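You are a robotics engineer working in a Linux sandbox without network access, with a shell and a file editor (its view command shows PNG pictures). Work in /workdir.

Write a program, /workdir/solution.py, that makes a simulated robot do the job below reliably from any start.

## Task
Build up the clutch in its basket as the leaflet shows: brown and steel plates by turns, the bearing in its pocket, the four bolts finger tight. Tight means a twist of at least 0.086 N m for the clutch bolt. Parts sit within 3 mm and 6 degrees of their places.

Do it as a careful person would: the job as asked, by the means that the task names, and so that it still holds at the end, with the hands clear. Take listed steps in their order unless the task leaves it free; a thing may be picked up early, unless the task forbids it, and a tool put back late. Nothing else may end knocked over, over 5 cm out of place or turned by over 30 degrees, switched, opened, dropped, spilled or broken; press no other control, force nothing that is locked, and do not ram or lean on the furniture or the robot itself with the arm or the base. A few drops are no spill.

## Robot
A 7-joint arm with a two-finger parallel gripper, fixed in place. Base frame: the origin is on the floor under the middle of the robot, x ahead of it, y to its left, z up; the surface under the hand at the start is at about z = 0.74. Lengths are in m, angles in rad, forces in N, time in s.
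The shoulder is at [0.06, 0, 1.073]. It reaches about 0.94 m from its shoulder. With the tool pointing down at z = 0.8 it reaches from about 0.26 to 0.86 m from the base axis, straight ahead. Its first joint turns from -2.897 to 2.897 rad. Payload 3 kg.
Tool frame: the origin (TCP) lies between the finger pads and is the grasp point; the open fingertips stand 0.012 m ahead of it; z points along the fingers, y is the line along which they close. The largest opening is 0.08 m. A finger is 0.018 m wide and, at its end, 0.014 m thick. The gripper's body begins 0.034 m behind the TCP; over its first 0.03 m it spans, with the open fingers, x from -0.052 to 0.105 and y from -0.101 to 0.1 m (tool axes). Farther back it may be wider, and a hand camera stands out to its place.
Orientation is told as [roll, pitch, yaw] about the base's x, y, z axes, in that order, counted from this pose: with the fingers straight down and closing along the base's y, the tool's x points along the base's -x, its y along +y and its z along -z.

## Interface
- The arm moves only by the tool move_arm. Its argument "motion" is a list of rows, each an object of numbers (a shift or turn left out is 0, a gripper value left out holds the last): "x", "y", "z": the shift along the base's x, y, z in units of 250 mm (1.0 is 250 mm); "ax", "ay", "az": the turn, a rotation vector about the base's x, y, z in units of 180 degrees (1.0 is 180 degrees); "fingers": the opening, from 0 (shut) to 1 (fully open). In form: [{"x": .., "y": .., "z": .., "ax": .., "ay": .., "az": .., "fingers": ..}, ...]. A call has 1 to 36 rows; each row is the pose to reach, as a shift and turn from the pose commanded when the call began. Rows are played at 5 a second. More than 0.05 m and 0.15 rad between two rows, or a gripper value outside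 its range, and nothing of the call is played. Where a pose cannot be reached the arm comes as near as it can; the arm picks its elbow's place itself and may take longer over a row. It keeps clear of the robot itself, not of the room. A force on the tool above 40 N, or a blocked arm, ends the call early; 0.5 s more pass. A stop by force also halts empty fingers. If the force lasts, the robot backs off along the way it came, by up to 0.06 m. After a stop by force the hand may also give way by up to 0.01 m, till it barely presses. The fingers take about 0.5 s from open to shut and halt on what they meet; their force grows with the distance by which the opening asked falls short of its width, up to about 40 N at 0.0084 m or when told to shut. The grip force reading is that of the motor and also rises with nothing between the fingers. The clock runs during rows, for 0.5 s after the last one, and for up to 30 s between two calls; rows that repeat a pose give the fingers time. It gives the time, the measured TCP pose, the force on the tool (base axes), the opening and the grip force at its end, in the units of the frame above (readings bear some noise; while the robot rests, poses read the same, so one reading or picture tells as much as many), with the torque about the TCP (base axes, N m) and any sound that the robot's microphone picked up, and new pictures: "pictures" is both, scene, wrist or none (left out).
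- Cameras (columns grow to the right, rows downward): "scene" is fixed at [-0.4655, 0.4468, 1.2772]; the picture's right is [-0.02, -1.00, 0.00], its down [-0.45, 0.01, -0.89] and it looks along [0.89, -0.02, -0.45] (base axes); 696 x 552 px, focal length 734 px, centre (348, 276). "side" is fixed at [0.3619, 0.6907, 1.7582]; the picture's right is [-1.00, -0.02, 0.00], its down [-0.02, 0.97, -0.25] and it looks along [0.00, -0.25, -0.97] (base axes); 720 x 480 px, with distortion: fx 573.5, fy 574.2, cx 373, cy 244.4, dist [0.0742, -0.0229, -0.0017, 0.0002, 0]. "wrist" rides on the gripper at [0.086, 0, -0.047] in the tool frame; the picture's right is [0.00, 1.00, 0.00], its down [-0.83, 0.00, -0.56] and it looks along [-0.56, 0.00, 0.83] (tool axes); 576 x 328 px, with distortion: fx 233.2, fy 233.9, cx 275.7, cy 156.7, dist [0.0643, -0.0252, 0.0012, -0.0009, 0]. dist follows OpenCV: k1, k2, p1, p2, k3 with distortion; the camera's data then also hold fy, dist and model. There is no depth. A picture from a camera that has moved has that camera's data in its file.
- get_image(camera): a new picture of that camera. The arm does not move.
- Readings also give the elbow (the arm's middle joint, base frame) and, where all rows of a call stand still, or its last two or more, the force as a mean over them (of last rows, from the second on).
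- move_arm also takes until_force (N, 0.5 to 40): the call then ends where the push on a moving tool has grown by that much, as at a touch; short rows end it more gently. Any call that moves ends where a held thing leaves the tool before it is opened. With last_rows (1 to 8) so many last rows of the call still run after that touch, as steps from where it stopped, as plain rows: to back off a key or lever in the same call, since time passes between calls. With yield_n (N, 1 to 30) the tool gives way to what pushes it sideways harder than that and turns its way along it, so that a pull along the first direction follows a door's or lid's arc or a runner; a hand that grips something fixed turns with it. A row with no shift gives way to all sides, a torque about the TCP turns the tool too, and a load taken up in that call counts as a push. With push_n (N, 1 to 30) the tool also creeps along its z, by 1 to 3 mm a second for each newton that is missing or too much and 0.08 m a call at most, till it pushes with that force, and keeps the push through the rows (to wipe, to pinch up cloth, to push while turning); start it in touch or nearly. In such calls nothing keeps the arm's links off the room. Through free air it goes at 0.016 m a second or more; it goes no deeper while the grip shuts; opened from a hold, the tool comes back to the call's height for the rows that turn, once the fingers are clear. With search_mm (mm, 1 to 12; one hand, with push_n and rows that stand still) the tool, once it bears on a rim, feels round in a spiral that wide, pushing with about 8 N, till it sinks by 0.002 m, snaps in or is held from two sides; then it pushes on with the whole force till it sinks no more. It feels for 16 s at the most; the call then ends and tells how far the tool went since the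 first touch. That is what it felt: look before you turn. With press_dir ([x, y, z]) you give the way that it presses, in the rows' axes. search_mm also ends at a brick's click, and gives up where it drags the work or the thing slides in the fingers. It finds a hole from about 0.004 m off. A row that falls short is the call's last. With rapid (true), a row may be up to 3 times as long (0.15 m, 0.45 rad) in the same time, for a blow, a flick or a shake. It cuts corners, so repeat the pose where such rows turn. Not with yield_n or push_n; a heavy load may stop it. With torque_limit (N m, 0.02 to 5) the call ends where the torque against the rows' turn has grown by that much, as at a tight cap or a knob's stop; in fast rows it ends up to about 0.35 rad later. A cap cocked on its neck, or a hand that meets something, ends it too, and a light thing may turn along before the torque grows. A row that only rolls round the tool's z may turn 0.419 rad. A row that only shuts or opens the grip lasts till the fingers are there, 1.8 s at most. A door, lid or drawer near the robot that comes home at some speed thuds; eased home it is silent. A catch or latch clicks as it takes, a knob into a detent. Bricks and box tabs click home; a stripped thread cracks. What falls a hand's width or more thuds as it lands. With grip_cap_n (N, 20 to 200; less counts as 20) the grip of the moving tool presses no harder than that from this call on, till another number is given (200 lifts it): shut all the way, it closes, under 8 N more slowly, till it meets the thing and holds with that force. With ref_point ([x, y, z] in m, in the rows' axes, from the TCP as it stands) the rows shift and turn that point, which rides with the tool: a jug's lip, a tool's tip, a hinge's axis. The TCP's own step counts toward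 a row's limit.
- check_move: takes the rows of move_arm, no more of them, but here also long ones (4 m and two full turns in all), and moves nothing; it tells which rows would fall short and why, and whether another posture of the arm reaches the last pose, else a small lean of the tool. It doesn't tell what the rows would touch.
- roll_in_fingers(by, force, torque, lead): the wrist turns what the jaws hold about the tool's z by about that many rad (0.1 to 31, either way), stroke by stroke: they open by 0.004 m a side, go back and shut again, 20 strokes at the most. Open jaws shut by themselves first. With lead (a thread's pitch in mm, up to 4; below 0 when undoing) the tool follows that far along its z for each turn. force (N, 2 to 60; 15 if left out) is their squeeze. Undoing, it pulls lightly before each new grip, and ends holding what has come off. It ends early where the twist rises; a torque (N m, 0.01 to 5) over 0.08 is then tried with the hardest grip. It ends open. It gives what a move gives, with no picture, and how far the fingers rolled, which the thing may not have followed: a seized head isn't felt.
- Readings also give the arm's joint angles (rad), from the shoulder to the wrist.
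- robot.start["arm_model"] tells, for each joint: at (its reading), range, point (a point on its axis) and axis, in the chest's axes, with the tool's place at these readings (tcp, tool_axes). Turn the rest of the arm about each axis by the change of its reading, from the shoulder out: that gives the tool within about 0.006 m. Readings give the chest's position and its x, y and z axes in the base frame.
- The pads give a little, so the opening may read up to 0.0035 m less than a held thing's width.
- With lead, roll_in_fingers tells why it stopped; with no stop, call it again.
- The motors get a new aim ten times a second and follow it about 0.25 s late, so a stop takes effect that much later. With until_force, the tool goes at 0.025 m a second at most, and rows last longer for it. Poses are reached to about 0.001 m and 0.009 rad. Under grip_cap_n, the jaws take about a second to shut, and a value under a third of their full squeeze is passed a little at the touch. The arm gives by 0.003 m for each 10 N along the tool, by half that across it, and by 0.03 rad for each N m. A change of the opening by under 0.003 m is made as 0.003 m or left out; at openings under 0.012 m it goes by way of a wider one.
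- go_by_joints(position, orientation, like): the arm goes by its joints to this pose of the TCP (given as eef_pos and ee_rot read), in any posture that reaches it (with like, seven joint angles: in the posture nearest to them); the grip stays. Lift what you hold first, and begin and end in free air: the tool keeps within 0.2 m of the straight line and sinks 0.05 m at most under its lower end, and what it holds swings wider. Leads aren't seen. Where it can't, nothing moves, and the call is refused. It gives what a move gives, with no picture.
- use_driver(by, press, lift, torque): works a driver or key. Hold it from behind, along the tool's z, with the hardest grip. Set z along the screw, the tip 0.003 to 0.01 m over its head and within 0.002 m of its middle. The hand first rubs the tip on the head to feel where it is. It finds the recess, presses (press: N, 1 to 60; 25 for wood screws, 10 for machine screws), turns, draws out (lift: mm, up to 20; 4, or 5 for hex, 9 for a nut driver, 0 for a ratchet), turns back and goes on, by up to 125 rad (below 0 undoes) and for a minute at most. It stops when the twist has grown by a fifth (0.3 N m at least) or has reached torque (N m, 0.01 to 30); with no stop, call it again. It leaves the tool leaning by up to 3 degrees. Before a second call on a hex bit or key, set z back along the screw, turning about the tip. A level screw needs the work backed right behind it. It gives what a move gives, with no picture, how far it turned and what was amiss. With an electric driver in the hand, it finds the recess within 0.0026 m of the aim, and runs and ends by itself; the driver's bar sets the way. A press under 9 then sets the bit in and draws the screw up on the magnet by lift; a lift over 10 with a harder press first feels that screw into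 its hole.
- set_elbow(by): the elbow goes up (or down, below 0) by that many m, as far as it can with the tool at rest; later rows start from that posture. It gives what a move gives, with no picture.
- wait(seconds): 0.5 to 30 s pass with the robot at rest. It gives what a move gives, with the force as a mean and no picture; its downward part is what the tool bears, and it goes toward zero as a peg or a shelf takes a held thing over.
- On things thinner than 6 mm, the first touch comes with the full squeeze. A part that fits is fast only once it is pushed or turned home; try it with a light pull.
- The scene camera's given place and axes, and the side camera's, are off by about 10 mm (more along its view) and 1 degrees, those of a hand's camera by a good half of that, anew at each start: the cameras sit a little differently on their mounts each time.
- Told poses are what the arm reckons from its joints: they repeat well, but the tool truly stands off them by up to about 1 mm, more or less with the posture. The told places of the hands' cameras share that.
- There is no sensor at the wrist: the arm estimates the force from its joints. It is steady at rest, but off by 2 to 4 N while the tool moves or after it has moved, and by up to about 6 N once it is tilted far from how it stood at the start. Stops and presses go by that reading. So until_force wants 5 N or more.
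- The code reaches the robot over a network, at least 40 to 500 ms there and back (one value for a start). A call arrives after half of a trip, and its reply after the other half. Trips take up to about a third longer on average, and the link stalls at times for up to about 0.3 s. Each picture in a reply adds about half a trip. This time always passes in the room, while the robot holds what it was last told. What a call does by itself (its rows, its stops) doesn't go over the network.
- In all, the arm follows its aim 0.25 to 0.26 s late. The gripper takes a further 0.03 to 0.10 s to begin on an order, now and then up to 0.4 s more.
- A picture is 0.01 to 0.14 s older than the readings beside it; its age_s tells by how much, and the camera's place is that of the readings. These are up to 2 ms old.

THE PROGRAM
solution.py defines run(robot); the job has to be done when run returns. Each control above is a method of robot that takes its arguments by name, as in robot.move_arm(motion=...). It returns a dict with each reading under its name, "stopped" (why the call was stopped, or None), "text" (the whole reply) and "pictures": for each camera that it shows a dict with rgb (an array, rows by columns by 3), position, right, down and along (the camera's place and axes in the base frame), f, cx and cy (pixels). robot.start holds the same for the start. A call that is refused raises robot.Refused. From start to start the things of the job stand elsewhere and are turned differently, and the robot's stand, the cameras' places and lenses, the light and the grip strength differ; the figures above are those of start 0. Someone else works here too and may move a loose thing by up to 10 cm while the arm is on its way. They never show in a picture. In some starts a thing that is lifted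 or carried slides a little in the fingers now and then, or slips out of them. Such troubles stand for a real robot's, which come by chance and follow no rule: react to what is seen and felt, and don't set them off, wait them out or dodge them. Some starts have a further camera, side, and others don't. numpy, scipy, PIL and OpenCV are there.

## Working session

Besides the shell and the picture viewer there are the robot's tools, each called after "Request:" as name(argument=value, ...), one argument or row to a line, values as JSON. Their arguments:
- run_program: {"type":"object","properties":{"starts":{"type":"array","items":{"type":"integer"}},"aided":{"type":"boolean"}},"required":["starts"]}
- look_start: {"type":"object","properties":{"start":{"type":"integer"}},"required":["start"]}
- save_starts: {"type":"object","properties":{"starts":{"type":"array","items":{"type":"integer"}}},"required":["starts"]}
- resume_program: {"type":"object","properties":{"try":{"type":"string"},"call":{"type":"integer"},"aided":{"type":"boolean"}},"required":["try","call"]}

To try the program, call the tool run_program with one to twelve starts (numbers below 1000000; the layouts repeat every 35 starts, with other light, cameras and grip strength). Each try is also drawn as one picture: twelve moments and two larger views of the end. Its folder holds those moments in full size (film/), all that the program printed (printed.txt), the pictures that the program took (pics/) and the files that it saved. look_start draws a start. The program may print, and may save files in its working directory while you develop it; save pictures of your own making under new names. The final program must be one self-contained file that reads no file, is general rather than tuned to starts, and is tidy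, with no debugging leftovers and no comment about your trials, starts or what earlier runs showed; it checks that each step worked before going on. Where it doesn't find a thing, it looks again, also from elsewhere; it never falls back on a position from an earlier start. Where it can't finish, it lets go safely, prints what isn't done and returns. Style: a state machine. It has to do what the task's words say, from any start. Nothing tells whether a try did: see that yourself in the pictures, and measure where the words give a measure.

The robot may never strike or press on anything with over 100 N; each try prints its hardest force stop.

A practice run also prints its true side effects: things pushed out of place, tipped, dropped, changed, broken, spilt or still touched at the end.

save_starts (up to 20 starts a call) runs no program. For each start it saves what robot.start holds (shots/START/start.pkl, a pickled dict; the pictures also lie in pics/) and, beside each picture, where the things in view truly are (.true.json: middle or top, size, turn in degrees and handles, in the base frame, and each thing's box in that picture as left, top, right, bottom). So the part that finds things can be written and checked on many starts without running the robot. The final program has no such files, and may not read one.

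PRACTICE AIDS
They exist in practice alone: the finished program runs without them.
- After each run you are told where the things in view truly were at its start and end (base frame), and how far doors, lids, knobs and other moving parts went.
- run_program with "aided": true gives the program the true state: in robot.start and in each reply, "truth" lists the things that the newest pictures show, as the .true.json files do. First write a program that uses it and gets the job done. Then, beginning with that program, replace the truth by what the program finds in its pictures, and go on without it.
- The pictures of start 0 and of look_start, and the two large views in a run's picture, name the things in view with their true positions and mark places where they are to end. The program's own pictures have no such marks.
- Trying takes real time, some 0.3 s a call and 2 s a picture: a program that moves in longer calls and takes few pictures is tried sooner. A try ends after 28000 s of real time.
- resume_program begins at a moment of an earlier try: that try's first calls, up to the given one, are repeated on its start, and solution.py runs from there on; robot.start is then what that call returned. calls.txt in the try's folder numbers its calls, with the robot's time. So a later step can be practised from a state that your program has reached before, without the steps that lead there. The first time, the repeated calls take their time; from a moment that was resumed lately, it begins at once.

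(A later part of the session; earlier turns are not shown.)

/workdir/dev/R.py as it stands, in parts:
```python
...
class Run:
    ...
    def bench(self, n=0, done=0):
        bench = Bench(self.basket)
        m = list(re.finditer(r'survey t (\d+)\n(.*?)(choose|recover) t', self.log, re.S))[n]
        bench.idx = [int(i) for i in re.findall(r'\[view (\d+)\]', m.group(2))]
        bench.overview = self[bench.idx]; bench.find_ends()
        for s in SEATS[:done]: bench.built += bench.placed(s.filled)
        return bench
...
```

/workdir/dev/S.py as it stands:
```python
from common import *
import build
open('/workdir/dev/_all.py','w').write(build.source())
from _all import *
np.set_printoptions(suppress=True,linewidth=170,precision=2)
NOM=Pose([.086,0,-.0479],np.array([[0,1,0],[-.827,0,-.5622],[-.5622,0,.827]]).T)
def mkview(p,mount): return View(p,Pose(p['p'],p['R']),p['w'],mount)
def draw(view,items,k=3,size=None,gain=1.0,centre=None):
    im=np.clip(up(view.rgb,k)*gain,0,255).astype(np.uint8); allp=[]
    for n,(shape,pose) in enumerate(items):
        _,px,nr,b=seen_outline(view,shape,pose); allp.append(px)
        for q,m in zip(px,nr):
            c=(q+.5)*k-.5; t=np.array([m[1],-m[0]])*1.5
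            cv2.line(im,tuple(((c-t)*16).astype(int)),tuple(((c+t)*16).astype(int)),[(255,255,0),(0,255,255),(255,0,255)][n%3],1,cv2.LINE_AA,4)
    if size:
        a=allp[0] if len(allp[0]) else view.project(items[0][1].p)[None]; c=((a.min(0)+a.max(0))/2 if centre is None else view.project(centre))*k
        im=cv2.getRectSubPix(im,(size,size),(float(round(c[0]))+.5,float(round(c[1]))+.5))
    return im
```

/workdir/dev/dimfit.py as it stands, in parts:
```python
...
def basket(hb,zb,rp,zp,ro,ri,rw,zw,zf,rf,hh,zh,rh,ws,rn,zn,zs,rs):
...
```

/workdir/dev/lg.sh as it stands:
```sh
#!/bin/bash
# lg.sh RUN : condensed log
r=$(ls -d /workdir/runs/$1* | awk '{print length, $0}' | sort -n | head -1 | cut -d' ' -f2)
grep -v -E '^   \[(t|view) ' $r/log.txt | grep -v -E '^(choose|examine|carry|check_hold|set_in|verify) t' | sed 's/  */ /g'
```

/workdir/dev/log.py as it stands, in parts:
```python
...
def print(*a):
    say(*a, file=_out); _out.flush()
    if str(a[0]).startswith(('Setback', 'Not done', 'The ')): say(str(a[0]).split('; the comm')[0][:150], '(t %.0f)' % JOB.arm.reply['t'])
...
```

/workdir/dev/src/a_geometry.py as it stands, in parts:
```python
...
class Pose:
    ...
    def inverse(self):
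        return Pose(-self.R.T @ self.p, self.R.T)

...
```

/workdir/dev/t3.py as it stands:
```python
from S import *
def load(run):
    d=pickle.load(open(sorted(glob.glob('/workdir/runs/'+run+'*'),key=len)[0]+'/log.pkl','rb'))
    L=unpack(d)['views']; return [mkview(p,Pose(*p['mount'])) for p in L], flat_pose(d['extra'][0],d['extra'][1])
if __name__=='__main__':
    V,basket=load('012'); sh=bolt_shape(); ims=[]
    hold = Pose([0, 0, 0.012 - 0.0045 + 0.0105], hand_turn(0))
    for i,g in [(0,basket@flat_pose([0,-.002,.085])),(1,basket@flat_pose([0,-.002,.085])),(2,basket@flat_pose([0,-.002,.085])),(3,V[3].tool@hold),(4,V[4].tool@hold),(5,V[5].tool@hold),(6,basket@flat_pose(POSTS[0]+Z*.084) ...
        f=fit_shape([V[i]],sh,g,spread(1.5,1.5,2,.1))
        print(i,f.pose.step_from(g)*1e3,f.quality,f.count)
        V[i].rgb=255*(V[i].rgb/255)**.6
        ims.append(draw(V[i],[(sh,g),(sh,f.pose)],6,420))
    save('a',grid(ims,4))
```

Request:
run_program(
  starts=[93,96,98,99,100,101,102,104,107,110,111,112],
)

```text
start 93: the program ran to its end; ended at 1533 s after 903 calls; force stops 0; side effects: none; picture: runs/038_start93/film.png
truly, at the start (base frame, m): friction plate middle [0.325, 0.298, 0.752], turned -52.0 degrees; steel plate middle [0.483, 0.149, 0.751], turned -42.0 degrees; friction plate middle [0.166, 0.468, 0.752], turned -46.0 degrees; steel plate middle [0.566, 0.235, 0.751], turned -48.0 degrees; friction plate middle [0.255, 0.559, 0.752], turned -45.0 degrees; steel plate middle [0.686, 0.371, 0.748], turned -26.0 degrees; friction plate middle [0.398, 0.615, 0.748], turned -48.0 degrees; pressure plate middle [0.557, 0.5, 0.749], turned -44.0 degrees; clutch spring middle [0.464, 0.55, 0.752], turned -101.0 degrees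; clutch spring middle [0.446, 0.226, 0.752], turned 44.0 degrees; clutch spring middle [0.332, 0.498, 0.752], turned -175.0 degrees; clutch spring middle [0.434, 0.528, 0.752], turned 53.0 degrees; lifter plate middle [0.207, 0.352, 0.749], turned -40.0 degrees; release bearing middle [0.373, 0.19, 0.745], turned -132.0 degrees; clutch bolt middle [0.417, 0.265, 0.748], turned 108.0 degrees; clutch bolt middle [0.449, 0.346, 0.749], turned -36.0 degrees
truly, at the end (base frame, m): friction plate middle [0.421, 0.411, 0.767], turned 46.0 degrees; steel plate middle [0.421, 0.411, 0.77], turned -45.0 degrees; friction plate middle [0.421, 0.411, 0.772], turned -45.0 degrees; steel plate middle [0.421, 0.411, 0.775], turned -44.0 degrees; friction plate middle [0.42, 0.411, 0.777], turned -45.0 degrees; steel plate middle [0.421, 0.411, 0.78], turned 90.0 degrees; friction plate middle [0.421, 0.41, 0.782], turned -45.0 degrees; pressure plate middle [0.421, 0.41, 0.793], turned 45.0 degrees; clutch spring middle [0.446, 0.411, 0.801], turned -116.0 degrees; clutch spring middle [0.396, 0.411, 0.801], turned 59.0 degrees; clutch spring middle [0.42, 0.436, 0.801], turned 169.0 degrees; clutch spring middle [0.42, 0.386, 0.801], turned 97.0 degrees; lifter plate middle [0.42, 0.411, 0.816], turned 45.0 degrees; release bearing middle [0.42, 0.411, 0.82], turned -109.0 degrees; clutch bolt middle [0.446, 0.411, 0.818], turned 31.0 degrees; clutch bolt middle [0.421, 0.386, 0.818], turned -44.0 degrees
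Setback: the arm was stopped on its way: stopped in row 12: the held thing left the tool (t 770)
Setback: the bolt is not where it was (t 985)
The clutch is built up and its bolts are tight. (t 1533)

start 96: the program ran to its end; ended at 1656 s after 821 calls; force stops 0; side effects: none; picture: runs/038_start96/film.png
truly, at the start (base frame, m): friction plate middle [0.262, 0.456, 0.752], turned -46.0 degrees; steel plate middle [0.399, 0.283, 0.751], turned -50.0 degrees; friction plate middle [0.088, 0.603, 0.752], turned -45.0 degrees; steel plate middle [0.497, 0.375, 0.751], turned -45.0 degrees; friction plate middle [0.187, 0.698, 0.752], turned -46.0 degrees; steel plate middle [0.595, 0.445, 0.751], turned -43.0 degrees; friction plate middle [0.326, 0.754, 0.747], turned -43.0 degrees; pressure plate middle [0.471, 0.618, 0.749], turned 139.0 degrees; clutch spring middle [0.354, 0.345, 0.752], turned -46.0 degrees; clutch spring middle [0.551, 0.571, 0.752], turned -138.0 degrees; clutch spring middle [0.265, 0.622, 0.752], turned -97.0 degrees; clutch spring middle [0.338, 0.649, 0.752], turned 12.0 degrees; lifter plate middle [0.168, 0.524, 0.753], turned -65.0 degrees; release bearing middle [0.297, 0.338, 0.745], turned 139.0 degrees; clutch bolt middle [0.331, 0.406, 0.748], turned 62.0 degrees; clutch bolt middle [0.383, 0.384, 0.748], turned -28.0 degrees
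truly, at the end (base frame, m): friction plate middle [0.35, 0.553, 0.767], turned 0.0 degrees; steel plate middle [0.35, 0.552, 0.77], turned -44.0 degrees; friction plate middle [0.35, 0.553, 0.772], turned -45.0 degrees; steel plate middle [0.349, 0.553, 0.775], turned -45.0 degrees; friction plate middle [0.35, 0.552, 0.777], turned -45.0 degrees; steel plate middle [0.35, 0.552, 0.78], turned 45.0 degrees; friction plate middle [0.351, 0.553, 0.782], turned -45.0 degrees; pressure plate middle [0.35, 0.552, 0.793], turned 46.0 degrees; clutch spring middle [0.325, 0.553, 0.801], turned -46.0 degrees; clutch spring middle [0.374, 0.553, 0.801], turned -123.0 degrees; clutch spring middle [0.349, 0.578, 0.801], turned -95.0 degrees; clutch spring middle [0.35, 0.527, 0.801], turned -18.0 degrees; lifter plate middle [0.35, 0.552, 0.816], turned -135.0 degrees; release bearing middle [0.35, 0.552, 0.82], turned 136.0 degrees; clutch bolt middle [0.35, 0.577, 0.818], turned -21.0 degrees; clutch bolt middle [0.35, 0.527, 0.818], turned -29.0 degrees
The clutch is built up and its bolts are tight. (t 1656)

start 98: the program ran to its end; ended at 1530 s after 883 calls; force stops 0; side effects: none; picture: runs/038_start98/film.png
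truly, at the start (base frame, m): friction plate middle [0.47, 0.372, 0.752], turned -47.0 degrees; steel plate middle [0.619, 0.216, 0.751], turned -48.0 degrees; friction plate middle [0.302, 0.535, 0.752], turned -45.0 degrees; steel plate middle [0.706, 0.305, 0.751], turned -45.0 degrees; friction plate middle [0.4, 0.636, 0.752], turned -45.0 degrees; steel plate middle [0.787, 0.422, 0.747], turned -50.0 degrees; friction plate middle [0.49, 0.723, 0.752], turned -45.0 degrees; pressure plate middle [0.66, 0.579, 0.749], turned -45.0 degrees; clutch spring middle [0.343, 0.393, 0.752], turned -81.0 degrees; clutch spring middle [0.673, 0.482, 0.752], turned -165.0 degrees; clutch spring middle [0.558, 0.34, 0.752], turned 6.0 degrees; clutch spring middle [0.454, 0.557, 0.752], turned -16.0 degrees; lifter plate middle [0.431, 0.483, 0.743], turned -69.0 degrees; release bearing middle [0.52, 0.298, 0.745], turned 55.0 degrees; clutch bolt middle [0.591, 0.315, 0.748], turned 96.0 degrees; clutch bolt middle [0.64, 0.39, 0.755], turned -45.0 degrees
truly, at the end (base frame, m): friction plate middle [0.562, 0.481, 0.767], turned -45.0 degrees; steel plate middle [0.562, 0.481, 0.77], turned -135.0 degrees; friction plate middle [0.562, 0.481, 0.772], turned -135.0 degrees; steel plate middle [0.562, 0.481, 0.775], turned -135.0 degrees; friction plate middle [0.563, 0.481, 0.777], turned -135.0 degrees; steel plate middle [0.563, 0.481, 0.78], turned 135.0 degrees; friction plate middle [0.563, 0.482, 0.782], turned -135.0 degrees; pressure plate middle [0.562, 0.481, 0.793], turned 134.0 degrees; clutch spring middle [0.538, 0.482, 0.801], turned -97.0 degrees; clutch spring middle [0.587, 0.481, 0.801], turned 149.0 degrees; clutch spring middle [0.562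, 0.506, 0.801], turned 6.0 degrees; clutch spring middle [0.562, 0.456, 0.801], turned -30.0 degrees; lifter plate middle [0.561, 0.482, 0.816], turned -45.0 degrees; release bearing middle [0.561, 0.482, 0.82], turned 37.0 degrees; clutch bolt middle [0.562, 0.457, 0.818], turned -35.0 degrees; clutch bolt middle [0.562, 0.507, 0.818], turned -93.0 degrees
Setback: the bearing is not under the hand (t 646)
The clutch is built up and its bolts are tight. (t 1530)

start 99: the program ran to its end; ended at 1730 s after 964 calls; force stops 0; side effects: none; picture: runs/038_start99/film.png
truly, at the start (base frame, m): friction plate middle [0.445, 0.411, 0.75], turned -45.0 degrees; steel plate middle [0.611, 0.247, 0.751], turned -45.0 degrees; friction plate middle [0.268, 0.566, 0.752], turned -45.0 degrees; steel plate middle [0.67, 0.341, 0.751], turned -45.0 degrees; friction plate middle [0.376, 0.656, 0.752], turned -42.0 degrees; steel plate middle [0.78, 0.416, 0.751], turned -46.0 degrees; friction plate middle [0.469, 0.747, 0.752], turned -45.0 degrees; pressure plate middle [0.604, 0.604, 0.749], turned 153.0 degrees; clutch spring middle [0.498, 0.642, 0.752], turned -128.0 degrees; clutch spring middle [0.386, 0.35, 0.752], turned -2.0 degrees; clutch spring middle [0.644, 0.52, 0.752], turned -15.0 degrees; clutch spring middle [0.521, 0.674, 0.752], turned 117.0 degrees; lifter plate middle [0.331, 0.483, 0.753], turned -55.0 degrees; release bearing middle [0.479, 0.289, 0.745], turned 108.0 degrees; clutch bolt middle [0.575, 0.336, 0.748], turned -26.0 degrees; clutch bolt middle [0.615, 0.38, 0.748], turned -146.0 degrees
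truly, at the end (base frame, m): friction plate middle [0.527, 0.517, 0.772], turned 0.0 degrees; steel plate middle [0.527, 0.517, 0.77], turned 45.0 degrees; friction plate middle [0.527, 0.517, 0.767], turned -45.0 degrees; steel plate middle [0.527, 0.517, 0.775], turned -45.0 degrees; friction plate middle [0.527, 0.517, 0.777], turned 45.0 degrees; steel plate middle [0.527, 0.517, 0.78], turned -135.0 degrees; friction plate middle [0.526, 0.517, 0.782], turned -135.0 degrees; pressure plate middle [0.526, 0.517, 0.793], turned 45.0 degrees; clutch spring middle [0.551, 0.517, 0.801], turned -142.0 degrees; clutch spring middle [0.501, 0.517, 0.801], turned 43.0 degrees; clutch spring middle [0.526, 0.491, 0.801], turned -60.0 degrees; clutch spring middle [0.526, 0.542, 0.801], turned 146.0 degrees; lifter plate middle [0.526, 0.517, 0.816], turned 45.0 degrees; release bearing middle [0.526, 0.517, 0.82], turned -178.0 degrees; clutch bolt middle [0.527, 0.542, 0.818], turned -87.0 degrees; clutch bolt middle [0.527, 0.492, 0.818], turned -82.0 degrees
Setback: the spring is not where it was (t 662)
Setback: the bearing is not where it was (t 774)
Setback: the fingers do not get at the bolt (t 1344)
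The clutch is built up and its bolts are tight. (t 1730)

start 100: the program ran to its end; ended at 1571 s after 801 calls; force stops 0; side effects: none; picture: runs/038_start100/film.png
truly, at the start (base frame, m): friction plate middle [0.541, 0.047, 0.752], turned -91.0 degrees; steel plate middle [0.52, -0.136, 0.748], turned -92.0 degrees; friction plate middle [0.542, 0.265, 0.752], turned -90.0 degrees; steel plate middle [0.665, -0.183, 0.751], turned -90.0 degrees; friction plate middle [0.681, 0.265, 0.752], turned -88.0 degrees; steel plate middle [0.802, -0.178, 0.751], turned -93.0 degrees; friction plate middle [0.808, 0.265, 0.752], turned -90.0 degrees; pressure plate middle [0.811, -0.006, 0.749], turned 0.0 degrees; clutch spring middle [0.851, 0.15, 0.752], turned 106.0 degrees; clutch spring middle [0.691, 0.167, 0.752], turned 164.0 degrees; clutch spring middle [0.712, -0.098, 0.752], turned 86.0 degrees; clutch spring middle [0.598, -0.079, 0.752], turned -32.0 degrees; lifter plate middle [0.505, 0.153, 0.75], turned -84.0 degrees; release bearing middle [0.548, -0.042, 0.745], turned 161.0 degrees; clutch bolt middle [0.613, -0.034, 0.748], turned 142.0 degrees; clutch bolt middle [0.678, -0.077, 0.755], turned -90.0 degrees
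truly, at the end (base frame, m): friction plate middle [0.688, 0.043, 0.767], turned 0.0 degrees; steel plate middle [0.688, 0.043, 0.77], turned -89.0 degrees; friction plate middle [0.688, 0.043, 0.772], turned -89.0 degrees; steel plate middle [0.689, 0.043, 0.775], turned -89.0 degrees; friction plate middle [0.688, 0.044, 0.777], turned -89.0 degrees; steel plate middle [0.688, 0.043, 0.78], turned -90.0 degrees; friction plate middle [0.688, 0.043, 0.782], turned -90.0 degrees; pressure plate middle [0.688, 0.043, 0.793], turned -90.0 degrees; clutch spring middle [0.706, 0.025, 0.801], turned 90.0 degrees; clutch spring middle [0.705, 0.061, 0.801], turned 150.0 degrees; clutch spring middle [0.67, 0.026, 0.801], turned 56.0 degrees; clutch spring middle [0.67, 0.062, 0.801], turned -1.0 degrees; lifter plate middle [0.688, 0.044, 0.816], turned 0.0 degrees; release bearing middle [0.687, 0.043, 0.82], turned -132.0 degrees; clutch bolt middle [0.67, 0.025, 0.818], turned -76.0 degrees; clutch bolt middle [0.706, 0.061, 0.818], turned -164.0 degrees
The clutch is built up and its bolts are tight. (t 1570)

start 101: the program ran to its end; ended at 1852 s after 1039 calls; force stops 0; side effects: none; picture: runs/038_start101/film.png
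truly, at the start (base frame, m): friction plate middle [0.281, 0.413, 0.752], turned -45.0 degrees; steel plate middle [0.459, 0.217, 0.749], turned -30.0 degrees; friction plate middle [0.125, 0.571, 0.752], turned -45.0 degrees; steel plate middle [0.526, 0.336, 0.751], turned -44.0 degrees; friction plate middle [0.219, 0.665, 0.752], turned -45.0 degrees; steel plate middle [0.657, 0.478, 0.748], turned -37.0 degrees; friction plate middle [0.309, 0.758, 0.752], turned -45.0 degrees; pressure plate middle [0.398, 0.654, 0.749], turned -159.0 degrees; clutch spring middle [0.498, 0.557, 0.752], turned -83.0 degrees; clutch spring middle [0.487, 0.62, 0.752], turned -8.0 degrees; clutch spring middle [0.461, 0.734, 0.752], turned 25.0 degrees; clutch spring middle [0.307, 0.596, 0.752], turned 87.0 degrees; lifter plate middle [0.173, 0.469, 0.75], turned -53.0 degrees; release bearing middle [0.342, 0.225, 0.745], turned 173.0 degrees; clutch bolt middle [0.385, 0.425, 0.748], turned -134.0 degrees; clutch bolt middle [0.478, 0.4, 0.748], turned -82.0 degrees
truly, at the end (base frame, m): friction plate middle [0.385, 0.517, 0.767], turned 45.0 degrees; steel plate middle [0.385, 0.516, 0.775], turned 0.0 degrees; friction plate middle [0.385, 0.517, 0.772], turned -45.0 degrees; steel plate middle [0.385, 0.517, 0.77], turned -45.0 degrees; friction plate middle [0.386, 0.517, 0.777], turned -45.0 degrees; steel plate middle [0.385, 0.517, 0.78], turned -45.0 degrees; friction plate middle [0.386, 0.517, 0.783], turned -45.0 degrees; pressure plate middle [0.386, 0.516, 0.794], turned -135.0 degrees; clutch spring middle [0.385, 0.542, 0.801], turned -54.0 degrees; clutch spring middle [0.385, 0.492, 0.801], turned -1.0 degrees; clutch spring middle [0.41, 0.517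, 0.801], turned 55.0 degrees; clutch spring middle [0.36, 0.517, 0.801], turned 102.0 degrees; lifter plate middle [0.385, 0.516, 0.816], turned 45.0 degrees; release bearing middle [0.342, 0.225, 0.745], turned 173.0 degrees; clutch bolt middle [0.385, 0.425, 0.748], turned -134.0 degrees; clutch bolt middle [0.478, 0.4, 0.748], turned -82.0 degrees
The spring has slid in the fingers. (t 602)
Setback: no bearing is in sight (t 700)
Setback: no bearing is in sight (t 772)
Setback: no bearing is in sight (t 879)
Setback: no bearing is in sight (t 972)
Setback: no bearing is in sight (t 1074)
Setback: no bearing is in sight (t 1167)
Setback: no bearing is in sight (t 1265)
Setback: the bearing is not where it was (t 1384)
Setback: no bearing is in sight (t 1439)
Setback: no bearing is in sight (t 1544)
Setback: no bearing is in sight (t 1650)
Setback: no bearing is in sight (t 1754)
Setback: no bearing is in sight (t 1847)
Not done: (t 1852)

start 102: the program ran to its end; ended at 1639 s after 816 calls; force stops 0; side effects: none; picture: runs/038_start102/film.png
truly, at the start (base frame, m): friction plate middle [0.314, 0.381, 0.752], turned -51.0 degrees; steel plate middle [0.476, 0.217, 0.751], turned -45.0 degrees; friction plate middle [0.148, 0.522, 0.752], turned -45.0 degrees; steel plate middle [0.555, 0.295, 0.751], turned -38.0 degrees; friction plate middle [0.299, 0.595, 0.748], turned -42.0 degrees; steel plate middle [0.681, 0.389, 0.747], turned -48.0 degrees; friction plate middle [0.376, 0.725, 0.749], turned -46.0 degrees; pressure plate middle [0.464, 0.621, 0.749], turned -36.0 degrees; clutch spring middle [0.479, 0.334, 0.752], turned 3.0 degrees; clutch spring middle [0.426, 0.271, 0.752], turned 131.0 degrees; clutch spring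 middle [0.617, 0.54, 0.752], turned -82.0 degrees; clutch spring middle [0.339, 0.513, 0.752], turned -180.0 degrees; lifter plate middle [0.227, 0.442, 0.753], turned -31.0 degrees; release bearing middle [0.369, 0.303, 0.745], turned 125.0 degrees; clutch bolt middle [0.407, 0.346, 0.748], turned -141.0 degrees; clutch bolt middle [0.497, 0.418, 0.748], turned -167.0 degrees
truly, at the end (base frame, m): friction plate middle [0.42, 0.481, 0.767], turned 45.0 degrees; steel plate middle [0.421, 0.481, 0.77], turned -45.0 degrees; friction plate middle [0.42, 0.482, 0.772], turned -45.0 degrees; steel plate middle [0.421, 0.482, 0.775], turned -45.0 degrees; friction plate middle [0.421, 0.481, 0.777], turned -45.0 degrees; steel plate middle [0.421, 0.481, 0.78], turned 45.0 degrees; friction plate middle [0.421, 0.482, 0.782], turned 45.0 degrees; pressure plate middle [0.421, 0.482, 0.793], turned -45.0 degrees; clutch spring middle [0.42, 0.507, 0.801], turned -14.0 degrees; clutch spring middle [0.395, 0.481, 0.801], turned 158.0 degrees; clutch spring middle [0.445, 0.482, 0.801], turned -52.0 degrees; clutch spring middle [0.42, 0.456, 0.801], turned 151.0 degrees; lifter plate middle [0.42, 0.482, 0.816], turned 45.0 degrees; release bearing middle [0.42, 0.481, 0.82], turned 123.0 degrees; clutch bolt middle [0.421, 0.457, 0.818], turned -29.0 degrees; clutch bolt middle [0.396, 0.482, 0.818], turned -37.0 degrees
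The clutch is built up and its bolts are tight. (t 1639)

start 104: the program ran to its end; ended at 1628 s after 903 calls; force stops 0; side effects: none; picture: runs/038_start104/film.png
truly, at the start (base frame, m): friction plate middle [0.439, 0.331, 0.752], turned -88.0 degrees; steel plate middle [0.428, 0.112, 0.751], turned -87.0 degrees; friction plate middle [0.443, 0.551, 0.752], turned -92.0 degrees; steel plate middle [0.565, 0.117, 0.751], turned -90.0 degrees; friction plate middle [0.575, 0.565, 0.752], turned -90.0 degrees; steel plate middle [0.72, 0.147, 0.747], turned -89.0 degrees; friction plate middle [0.708, 0.565, 0.752], turned -90.0 degrees; pressure plate middle [0.73, 0.45, 0.749], turned 177.0 degrees; clutch spring middle [0.388, 0.424, 0.752], turned 88.0 degrees; clutch spring middle [0.542, 0.45, 0.752], turned 0.0 degrees; clutch spring middle [0.688, 0.364, 0.752], turned 62.0 degrees; clutch spring middle [0.733, 0.356, 0.752], turned 128.0 degrees; lifter plate middle [0.441, 0.451, 0.753], turned -92.0 degrees; release bearing middle [0.44, 0.237, 0.745], turned 56.0 degrees; clutch bolt middle [0.534, 0.264, 0.748], turned -55.0 degrees; clutch bolt middle [0.577, 0.268, 0.748], turned -17.0 degrees
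truly, at the end (base frame, m): friction plate middle [0.587, 0.344, 0.767], turned 0.0 degrees; steel plate middle [0.588, 0.343, 0.77], turned -90.0 degrees; friction plate middle [0.588, 0.344, 0.772], turned 180.0 degrees; steel plate middle [0.588, 0.343, 0.775], turned -90.0 degrees; friction plate middle [0.588, 0.343, 0.777], turned -90.0 degrees; steel plate middle [0.588, 0.342, 0.78], turned -45.0 degrees; friction plate middle [0.588, 0.343, 0.782], turned -90.0 degrees; pressure plate middle [0.588, 0.343, 0.793], turned -90.0 degrees; clutch spring middle [0.57, 0.362, 0.801], turned 117.0 degrees; clutch spring middle [0.606, 0.361, 0.801], turned 17.0 degrees; clutch spring middle [0.57, 0.326, 0.801], turned 92.0 degrees; clutch spring middle [0.606, 0.326, 0.801], turned 143.0 degrees; lifter plate middle [0.588, 0.344, 0.816], turned -90.0 degrees; release bearing middle [0.588, 0.344, 0.82], turned 71.0 degrees; clutch bolt middle [0.606, 0.361, 0.818], turned -121.0 degrees; clutch bolt middle [0.606, 0.325, 0.818], turned -141.0 degrees
Setback: no bolt is in sight (t 1235)
The clutch is built up and its bolts are tight. (t 1628)

start 107: the program ran to its end; ended at 1788 s after 821 calls; force stops 1, the hardest at 40 N; side effects: none; picture: runs/038_start107/film.png
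truly, at the start (base frame, m): friction plate middle [0.281, 0.342, 0.752], turned -45.0 degrees; steel plate middle [0.461, 0.164, 0.751], turned -44.0 degrees; friction plate middle [0.112, 0.489, 0.752], turned -45.0 degrees; steel plate middle [0.514, 0.264, 0.751], turned -46.0 degrees; friction plate middle [0.208, 0.579, 0.752], turned -42.0 degrees; steel plate middle [0.647, 0.375, 0.749], turned -49.0 degrees; friction plate middle [0.313, 0.688, 0.752], turned -45.0 degrees; pressure plate middle [0.451, 0.588, 0.749], turned -47.0 degrees; clutch spring middle [0.551, 0.48, 0.752], turned 177.0 degrees; clutch spring middle [0.361, 0.207, 0.752], turned -20.0 degrees; clutch spring middle [0.427, 0.702, 0.752], turned -125.0 degrees; clutch spring middle [0.275, 0.526, 0.752], turned 66.0 degrees; lifter plate middle [0.212, 0.433, 0.753], turned -36.0 degrees; release bearing middle [0.371, 0.292, 0.745], turned 87.0 degrees; clutch bolt middle [0.395, 0.35, 0.748], turned 23.0 degrees; clutch bolt middle [0.463, 0.354, 0.755], turned -45.0 degrees
truly, at the end (base frame, m): friction plate middle [0.385, 0.446, 0.767], turned 45.0 degrees; steel plate middle [0.385, 0.446, 0.77], turned 45.0 degrees; friction plate middle [0.385, 0.446, 0.772], turned -45.0 degrees; steel plate middle [0.385, 0.446, 0.775], turned -46.0 degrees; friction plate middle [0.385, 0.446, 0.777], turned -45.0 degrees; steel plate middle [0.385, 0.446, 0.78], turned -45.0 degrees; friction plate middle [0.386, 0.446, 0.782], turned -46.0 degrees; pressure plate middle [0.385, 0.446, 0.793], turned -45.0 degrees; clutch spring middle [0.385, 0.421, 0.801], turned 177.0 degrees; clutch spring middle [0.361, 0.446, 0.801], turned -6.0 degrees; clutch spring middle [0.409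, 0.446, 0.801], turned -95.0 degrees; clutch spring middle [0.385, 0.471, 0.801], turned 52.0 degrees; lifter plate middle [0.385, 0.446, 0.816], turned 45.0 degrees; release bearing middle [0.385, 0.446, 0.82], turned 90.0 degrees; clutch bolt middle [0.385, 0.421, 0.818], turned -43.0 degrees; clutch bolt middle [0.385, 0.471, 0.818], turned -128.0 degrees
The clutch is built up and its bolts are tight. (t 1788)

start 110: the program ran to its end; ended at 1497 s after 900 calls; force stops 0; side effects: none; picture: runs/038_start110/film.png
truly, at the start (base frame, m): friction plate middle [0.278, 0.346, 0.752], turned -47.0 degrees; steel plate middle [0.404, 0.221, 0.747], turned -45.0 degrees; friction plate middle [0.124, 0.496, 0.752], turned -48.0 degrees; steel plate middle [0.54, 0.286, 0.751], turned -45.0 degrees; friction plate middle [0.219, 0.594, 0.752], turned -45.0 degrees; steel plate middle [0.642, 0.346, 0.751], turned -45.0 degrees; friction plate middle [0.313, 0.688, 0.752], turned -45.0 degrees; pressure plate middle [0.499, 0.546, 0.749], turned -41.0 degrees; clutch spring middle [0.39, 0.563, 0.752], turned 91.0 degrees; clutch spring middle [0.421, 0.65, 0.752], turned 134.0 degrees; clutch spring middle [0.35, 0.605, 0.752], turned -168.0 degrees; clutch spring middle [0.229, 0.477, 0.752], turned -9.0 degrees; lifter plate middle [0.189, 0.403, 0.753], turned -42.0 degrees; release bearing middle [0.346, 0.289, 0.745], turned 22.0 degrees; clutch bolt middle [0.461, 0.311, 0.748], turned 78.0 degrees; clutch bolt middle [0.44, 0.362, 0.748], turned 59.0 degrees
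truly, at the end (base frame, m): friction plate middle [0.386, 0.446, 0.767], turned 45.0 degrees; steel plate middle [0.385, 0.446, 0.775], turned -45.0 degrees; friction plate middle [0.385, 0.445, 0.772], turned -45.0 degrees; steel plate middle [0.385, 0.446, 0.77], turned -45.0 degrees; friction plate middle [0.385, 0.446, 0.777], turned -45.0 degrees; steel plate middle [0.385, 0.446, 0.78], turned 45.0 degrees; friction plate middle [0.386, 0.447, 0.782], turned -45.0 degrees; pressure plate middle [0.386, 0.446, 0.793], turned 45.0 degrees; clutch spring middle [0.386, 0.472, 0.801], turned 76.0 degrees; clutch spring middle [0.41, 0.445, 0.801], turned 148.0 degrees; clutch spring middle [0.385, 0.421, 0.801], turned 177.0 degrees; clutch spring middle [0.36, 0.446, 0.801], turned -25.0 degrees; lifter plate middle [0.385, 0.446, 0.816], turned 45.0 degrees; release bearing middle [0.385, 0.446, 0.82], turned 80.0 degrees; clutch bolt middle [0.385, 0.471, 0.818], turned -87.0 degrees; clutch bolt middle [0.385, 0.421, 0.818], turned -38.0 degrees
The clutch is built up and its bolts are tight. (t 1497)

start 111: the program ran to its end; ended at 1647 s after 839 calls; force stops 0; side effects: none; picture: runs/038_start111/film.png
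truly, at the start (base frame, m): friction plate middle [0.339, 0.264, 0.752], turned -47.0 degrees; steel plate middle [0.478, 0.13, 0.749], turned -21.0 degrees; friction plate middle [0.196, 0.429, 0.752], turned -45.0 degrees; steel plate middle [0.606, 0.201, 0.751], turned -46.0 degrees; friction plate middle [0.29, 0.523, 0.752], turned -45.0 degrees; steel plate middle [0.681, 0.32, 0.747], turned -48.0 degrees; friction plate middle [0.384, 0.617, 0.752], turned -45.0 degrees; pressure plate middle [0.552, 0.481, 0.749], turned -43.0 degrees; clutch spring middle [0.579, 0.281, 0.752], turned 53.0 degrees; clutch spring middle [0.628, 0.406, 0.752], turned 55.0 degrees; clutch spring middle [0.369, 0.447, 0.752], turned -85.0 degrees; clutch spring middle [0.456, 0.499, 0.752], turned -121.0 degrees; lifter plate middle [0.297, 0.382, 0.749], turned -35.0 degrees; release bearing middle [0.376, 0.175, 0.745], turned -6.0 degrees; clutch bolt middle [0.428, 0.206, 0.748], turned 22.0 degrees; clutch bolt middle [0.515, 0.297, 0.748], turned -121.0 degrees
truly, at the end (base frame, m): friction plate middle [0.456, 0.375, 0.767], turned -135.0 degrees; steel plate middle [0.457, 0.376, 0.775], turned -135.0 degrees; friction plate middle [0.456, 0.375, 0.772], turned -135.0 degrees; steel plate middle [0.455, 0.375, 0.77], turned -135.0 degrees; friction plate middle [0.456, 0.375, 0.777], turned -135.0 degrees; steel plate middle [0.456, 0.375, 0.78], turned -90.0 degrees; friction plate middle [0.456, 0.375, 0.782], turned -135.0 degrees; pressure plate middle [0.456, 0.375, 0.793], turned -135.0 degrees; clutch spring middle [0.456, 0.4, 0.801], turned 21.0 degrees; clutch spring middle [0.48, 0.375, 0.801], turned 70.0 degrees; clutch spring middle [0.431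, 0.376, 0.801], turned -101.0 degrees; clutch spring middle [0.455, 0.35, 0.801], turned -152.0 degrees; lifter plate middle [0.455, 0.375, 0.816], turned -45.0 degrees; release bearing middle [0.455, 0.375, 0.82], turned 16.0 degrees; clutch bolt middle [0.456, 0.4, 0.818], turned -61.0 degrees; clutch bolt middle [0.456, 0.35, 0.818], turned -51.0 degrees
The clutch is built up and its bolts are tight. (t 1647)

start 112: the program ran to its end; ended at 1600 s after 874 calls; force stops 0; side effects: none; picture: runs/038_start112/film.png
truly, at the start (base frame, m): friction plate middle [0.316, 0.387, 0.752], turned -45.0 degrees; steel plate middle [0.457, 0.206, 0.751], turned -51.0 degrees; friction plate middle [0.161, 0.535, 0.752], turned -45.0 degrees; steel plate middle [0.569, 0.303, 0.751], turned -44.0 degrees; friction plate middle [0.295, 0.588, 0.748], turned -40.0 degrees; steel plate middle [0.692, 0.388, 0.747], turned -50.0 degrees; friction plate middle [0.349, 0.723, 0.752], turned -45.0 degrees; pressure plate middle [0.473, 0.659, 0.749], turned 123.0 degrees; clutch spring middle [0.527, 0.589, 0.752], turned -82.0 degrees; clutch spring middle [0.612, 0.445, 0.752], turned -102.0 degrees; clutch spring middle [0.585, 0.566, 0.752], turned -95.0 degrees; clutch spring middle [0.196, 0.417, 0.752], turned -70.0 degrees; lifter plate middle [0.236, 0.454, 0.753], turned -45.0 degrees; release bearing middle [0.407, 0.273, 0.745], turned 76.0 degrees; clutch bolt middle [0.403, 0.339, 0.748], turned -3.0 degrees; clutch bolt middle [0.507, 0.35, 0.748], turned 88.0 degrees
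truly, at the end (base frame, m): friction plate middle [0.42, 0.482, 0.767], turned 45.0 degrees; steel plate middle [0.421, 0.482, 0.77], turned -45.0 degrees; friction plate middle [0.421, 0.482, 0.772], turned -45.0 degrees; steel plate middle [0.421, 0.482, 0.775], turned -45.0 degrees; friction plate middle [0.421, 0.481, 0.782], turned 135.0 degrees; steel plate middle [0.421, 0.482, 0.78], turned 45.0 degrees; friction plate middle [0.421, 0.481, 0.777], turned -45.0 degrees; pressure plate middle [0.42, 0.481, 0.793], turned -135.0 degrees; clutch spring middle [0.42, 0.457, 0.801], turned -82.0 degrees; clutch spring middle [0.42, 0.506, 0.801], turned -88.0 degrees; clutch spring middle [0.445, 0.482, 0.801], turned -80.0 degrees; clutch spring middle [0.395, 0.482, 0.801], turned -85.0 degrees; lifter plate middle [0.42, 0.482, 0.816], turned 45.0 degrees; release bearing middle [0.42, 0.482, 0.82], turned 93.0 degrees; clutch bolt middle [0.421, 0.507, 0.818], turned -38.0 degrees; clutch bolt middle [0.421, 0.457, 0.818], turned -48.0 degrees
The clutch is built up and its bolts are tight. (t 1600)
```

```bash
cd /workdir/dev; ./lg.sh 038_start101 | grep -n -E "bearing|Setback|survey|search" | head -60; cat R.py; cat show.py
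```

```text
2:survey t 28
74: searched, part at [-0.66 0.01 50.78]
188: searched, part at [-17.08 -14.95 59.62]
217: measure bearing q 0.20 at [249.1 247.12 18.12] tilt 29.3
218: measure bearing q 0.25 at [ -58.72 -203.18 18.01] tilt 40.1
219: measure bearing q 0.49 at [ 137.38 -200.16 12.96] tilt 88.3
220: measure bearing q 0.38 at [ -19.48 -185.15 12.47] tilt 89.0
221: measure bearing q 0.22 at [ -27.83 -265.46 12.59] tilt 89.8
222: measure bearing q 0.43 at [ -53.22 -252.77 13.09] tilt 90.5
223: measure bearing q 0.27 at [ -62.35 -227.78 12.88] tilt 89.2
224:Setback: no bearing is in sight
226:search_basket t 706
227: stray bearing q 0.35 n 400 at [ 7.13 -15.49 92.08] tilt 39.6
228:survey t 729
229: measure bearing q 0.26 at [248.52 107.86 16.14] tilt 26.5
230: measure bearing q 0.81 at [245.37 137.06 15.15] tilt 44.0
231: measure bearing q 0.26 at [247.23 25.43 18.12] tilt 27.5
232: measure bearing q 0.97 at [ 249.28 -132.75 18.77] tilt 44.4
233: measure bearing q 0.64 at [244.93 163.14 15.01] tilt 43.2
234: measure bearing q 0.32 at [245.91 6.34 16.31] tilt 38.6
235: measure bearing q 0.41 at [239.17 249.91 18.04] tilt 20.8
236:Setback: no bearing is in sight
238:search_basket t 779
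239: stray bearing q 0.34 n 237 at [-23.19 -19.1 77.4 ] tilt 53.2
240:survey t 800
241: measure bearing q 0.26 at [243.17 248. 14.37] tilt 29.9
242: measure bearing q 0.16 at [245.46 -33.02 17.61] tilt 28.5
243: measure bearing q 0.37 at [244.19 212.88 16.79] tilt 31.7
244: measure bearing q 0.18 at [245.5 -62.74 18.36] tilt 30.7
245:Setback: no bearing is in sight
247:search_basket t 885
248: stray bearing q 0.33 n 305 at [-17.13 36.56 60.61] tilt 45.0
249:survey t 907
250: measure bearing q 0.22 at [246. 105.58 20.91] tilt 31.0
251: measure bearing q 0.72 at [-237.19 -176.2 9.76] tilt 0.0
252: measure bearing q 0.18 at [247.58 140.19 10.1 ] tilt 0.0
253: measure bearing q 0.17 at [246.64 57.22 19.99] tilt 0.0
254: measure bearing q 0.34 at [-48.19 -49.74 13.05] tilt 88.7
255: measure bearing q 0.24 at [249.32 210.01 18.15] tilt 30.3
256: measure bearing q 0.21 at [249.1 -73.69 10.03] tilt 0.0
257:Setback: no bearing is in sight
259:search_basket t 979
260: stray bearing q 0.29 n 343 at [-27.4 -17.86 80.59] tilt 54.5
261:survey t 1000
262: measure bearing q 0.46 at [ 244.77 -148.64 18.57] tilt 25.0
263: measure bearing q 0.56 at [243.23 248.67 16.87] tilt 24.1
264: measure bearing q 0.24 at [246.59 137.05 19.51] tilt 0.0
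265: measure bearing q 0.27 at [248.64 106.5 16.44] tilt 31.3
266: measure bearing q 0.75 at [-237.01 -176.16 9.75] tilt 0.0
267: measure bearing q 0.57 at [249.03 165.57 14.63] tilt 33.2
268: measure bearing q 0.20 at [ 248.44 -107.06 19.77] tilt 0.0
269:Setback: no bearing is in sight
271:search_basket t 1082
272: stray bearing q 0.33 n 237 at [-23.5 -19.01 77.38] tilt 53.8
273:survey t 1102
274: measure bearing q 0.19 at [247. 103.76 20. ] tilt 0.0
275: measure bearing q 0.20 at [247.92 138.39 20.07] tilt 0.0
276: measure bearing q 0.21 at [-50.69 -50. 9.64] tilt 0.0
277: measure bearing q 0.18 at [246.55 58.4 20.02] tilt 0.0
278: measure bearing q 0.17 at [249.06 -70.29 10.03] tilt 0.0
# lazy access to a run's views
from S import *
import re, sys, _all
class Run:
    def __init__(self, name):
        d = pickle.load(open('/workdir/runs/%s/log.pkl' % name, 'rb'))
        self.L = d['views']; self.basket = flat_pose(d['extra'][0], d['extra'][1])
        self.log = open('/workdir/runs/%s/log.txt' % name).read()
    def __getitem__(self, i):
        if not isinstance(i, int): return [self[k] for k in i]
        p = dict(self.L[i]); p['rgb'] = cv2.imdecode(p['jpg'], cv2.IMREAD_COLOR)
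        return mkview(p, Pose(*p['mount']))
    def bench(self, n=0, done=0):
        bench = Bench(self.basket)
        m = list(re.finditer(r'survey t (\d+)\n(.*?)(choose|recover) t', self.log, re.S))[n]
        bench.idx = [int(i) for i in re.findall(r'\[view (\d+)\]', m.group(2))]
        bench.overview = self[bench.idx]; bench.find_ends()
        for s in SEATS[:done]: bench.built += bench.placed(s.filled)
        return bench
    def truth(self, i, key):
        t = self.L[i]['truth']; t = t if isinstance(t, list) else sum((list(v) for v in t.values()), [])
        return [((self.basket.inverse()(np.array(x['centre'])) * 1e3).round(1), x.get('tilt', 0)) for x in t if key in x['name']]
def runs(pattern): return [r.split('/')[-1] for r in sorted(glob.glob('/workdir/runs/' + pattern))]
# show.py RUN:view:x,y,z ... : crops round a point of the basket's frame
from R import *
ims=[]; c={}
for a in sys.argv[1:]:
    run,idx,p=a.split(':'); r=c.setdefault(run,None) or Run(run); c[run]=r
    for i in idx.split(','):
        v=r[int(i)]; P=r.basket(np.array(list(map(float,p.split(','))))*MM); d=length(v.camera.p-P)
        k=3.6*d/0.15; im=np.clip(up(v.rgb,k)*min(1.6,100/np.exp(v.reference[1])),0,255).astype(np.uint8); q=v.project(P[None])[0]*k
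        im=cv2.getRectSubPix(im,(560,480),(float(q[0]),float(q[1]))); im=cv2.resize(im,(420,360),interpolation=cv2.INTER_AREA)
        cv2.putText(im,run[9:]+' #'+i,(3,18),0,.6,(255,255,0),2); ims.append(im)
save('a',grid(ims,min(4,len(ims))))
```

```bash
cd /workdir/dev; ./lg.sh 038_start101 | sed -n 278,330p | grep -v "measure bearing q 0.[1-4]"; cat > y1.py <<'EOF'
from R import *
r=Run('038_start101')
print(r.basket.inverse()(np.array([0.342,0.225,0.745]))*1e3)
n=len(re.findall(r'survey t',r.log))
for k in range(n):
    b=r.bench(k)
    print(k,b.idx,'front %.0f back %.0f right %.0f left %.0f'%(b.front*1e3,b.back*1e3,b.right*1e3,b.left*1e3))
EOF
timeout 560 python3 y1.py; cat top.py; cat S.py
```

```text
Setback: no bearing is in sight
recover t 1167
search_basket t 1174
 stray bearing q 0.29 n 366 at [-26.11 -13.87 85.58] tilt 58.2
survey t 1196
 measure bearing q 0.75 at [-236.99 -175.93 9.83] tilt 0.0
Setback: no bearing is in sight
recover t 1265
search_basket t 1272
 stray bearing q 0.30 n 189 at [ 18.71 -19.56 71.63] tilt 91.9
survey t 1293
 measure bearing q 0.60 at [-232.54 -177.89 18.76] tilt 0.1
Setback: the bearing is not where it was
recover t 1384
survey t 1388
 measure bearing q 0.81 at [-237.03 -176.46 9.9 ] tilt 0.0
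Setback: no bearing is in sight
recover t 1439
search_basket t 1445
 stray bearing q 0.31 n 219 at [-18.73 10.02 77.03] tilt 59.3
survey t 1470
 measure bearing q 0.83 at [-236.74 -176.3 10.32] tilt 0.1
Setback: no bearing is in sight
recover t 1544
search_basket t 1550
 stray bearing q 0.31 n 220 at [-10.98 12.09 82.49] tilt 76.3
[-237.17 -175.63    5.06]
0 [7, 8, 9, 10, 11, 12] front -240 back 252 right -177 left 315
1 [107, 108, 109, 110, 111, 112, 113] front -242 back 252 right -239 left 279
2 [119, 120, 121, 122, 123, 124, 125, 126, 127, 128, 129, 130, 131] front -240 back 250 right -315 left 315
3 [137, 138, 139, 140, 141, 142, 143, 144, 145, 146, 147, 148, 149] front -242 back 252 right -177 left 315
4 [155, 156, 157, 158, 159, 160, 161, 162, 163, 164, 165, 166, 167] front -242 back 252 right -177 left 279
5 [173, 174, 175, 176, 177, 178, 179, 180, 181, 182, 183, 184, 185] front -242 back 250 right -177 left 315
6 [191, 192, 193, 194, 195, 196, 197, 198, 199, 200, 201, 202, 203] front -242 back 252 right -177 left 277
7 [209, 210, 211, 212, 213, 214, 215, 216, 217, 218, 219, 220, 221] front -242 back 252 right -217 left 315
8 [224, 225, 226, 227, 228, 229, 230, 231, 232, 233, 234, 235, 236] front -242 back 254 right -177 left 315
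9 [242, 243, 244, 245, 246, 247, 248, 249, 250, 251, 252, 253, 254] front -242 back 252 right -219 left 315
10 [260, 261, 262, 263, 264, 265, 266, 267, 268, 269, 270, 271, 272] front -242 back 252 right -177 left 315
11 [278, 279, 280, 281, 282, 283, 284, 285, 286, 287, 288, 289, 290] front -242 back 252 right -315 left 279
12 [296, 297, 298, 299, 300, 301, 302, 303, 304, 305, 306, 307, 308] front -240 back 252 right -177 left 315
# top.py RUN:nth_survey ... : top-down mosaic of surveys
from t3 import *
import re,sys
_c={}
def loadc(run):
    if run not in _c: _c[run]=load(run)
    return _c[run]
def survey_bench(run,n):
    V,basket=loadc(run); bench=Bench(basket)
    log=open('/workdir/runs/%s/log.txt'%run).read()
    m=list(re.finditer(r'survey t (\d+)\n(.*?)(choose|recover) t',log,re.S))[n]
    idx=[int(i) for i in re.findall(r'\[view (\d+)\]',m.group(2))]
    bench.overview=[V[i] for i in idx]; bench.find_ends(); bench.idx=idx; return bench
def mosaic(bench,cell=1*MM):
    plan=Plan(bench.basket.shifted(Z*.008),.27,.3,cell); acc=0;W=0
    for v in bench.overview:
        px=v.project(plan.points); seen=v.shows(px)
        w=seen*(unit(v.camera.p-plan.points)[...,2].clip(0)**24)+1e-20
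        acc=acc+v.sample(v.smooth,px)*w[...,None]*(95/np.exp(v.reference[1]));W=W+w
    return np.clip(acc/W[...,None],0,255).astype(np.uint8)[::-1,::-1].copy()
if __name__=='__main__':
    ims=[]
    for a in sys.argv[1:]:
        run,n=a.split(':'); b=survey_bench(run,int(n)); print(a,b.idx); im=mosaic(b); cv2.putText(im,a,(3,18),0,.6,(255,255,0),2); ims.append(im)
    save('a',grid(ims,min(3,len(ims))))
from common import *
import build
open('/workdir/dev/_all.py','w').write(build.source())
from _all import *
np.set_printoptions(suppress=True,linewidth=170,precision=2)
NOM=Pose([.086,0,-.0479],np.array([[0,1,0],[-.827,0,-.5622],[-.5622,0,.827]]).T)
def mkview(p,mount): return View(p,Pose(p['p'],p['R']),p['w'],mount)
def draw(view,items,k=3,size=None,gain=1.0,centre=None):
    im=np.clip(up(view.rgb,k)*gain,0,255).astype(np.uint8); allp=[]
    for n,(shape,pose) in enumerate(items):
        _,px,nr,b=seen_outline(view,shape,pose); allp.append(px)
        for q,m in zip(px,nr):
            c=(q+.5)*k-.5; t=np.array([m[1],-m[0]])*1.5
            cv2.line(im,tuple(((c-t)*16).astype(int)),tuple(((c+t)*16).astype(int)),[(255,255,0),(0,255,255),(255,0,255)][n%3],1,cv2.LINE_AA,4)
    if size:
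        a=allp[0] if len(allp[0]) else view.project(items[0][1].p)[None]; c=((a.min(0)+a.max(0))/2 if centre is None else view.project(centre))*k
        im=cv2.getRectSubPix(im,(size,size),(float(round(c[0]))+.5,float(round(c[1]))+.5))
    return im
```

```bash
cd /workdir/dev; timeout 300 python3 show.py 038_start101:7,8,9,137,138,139,222,223:-237,-176,5
```

```text
(no output)
```

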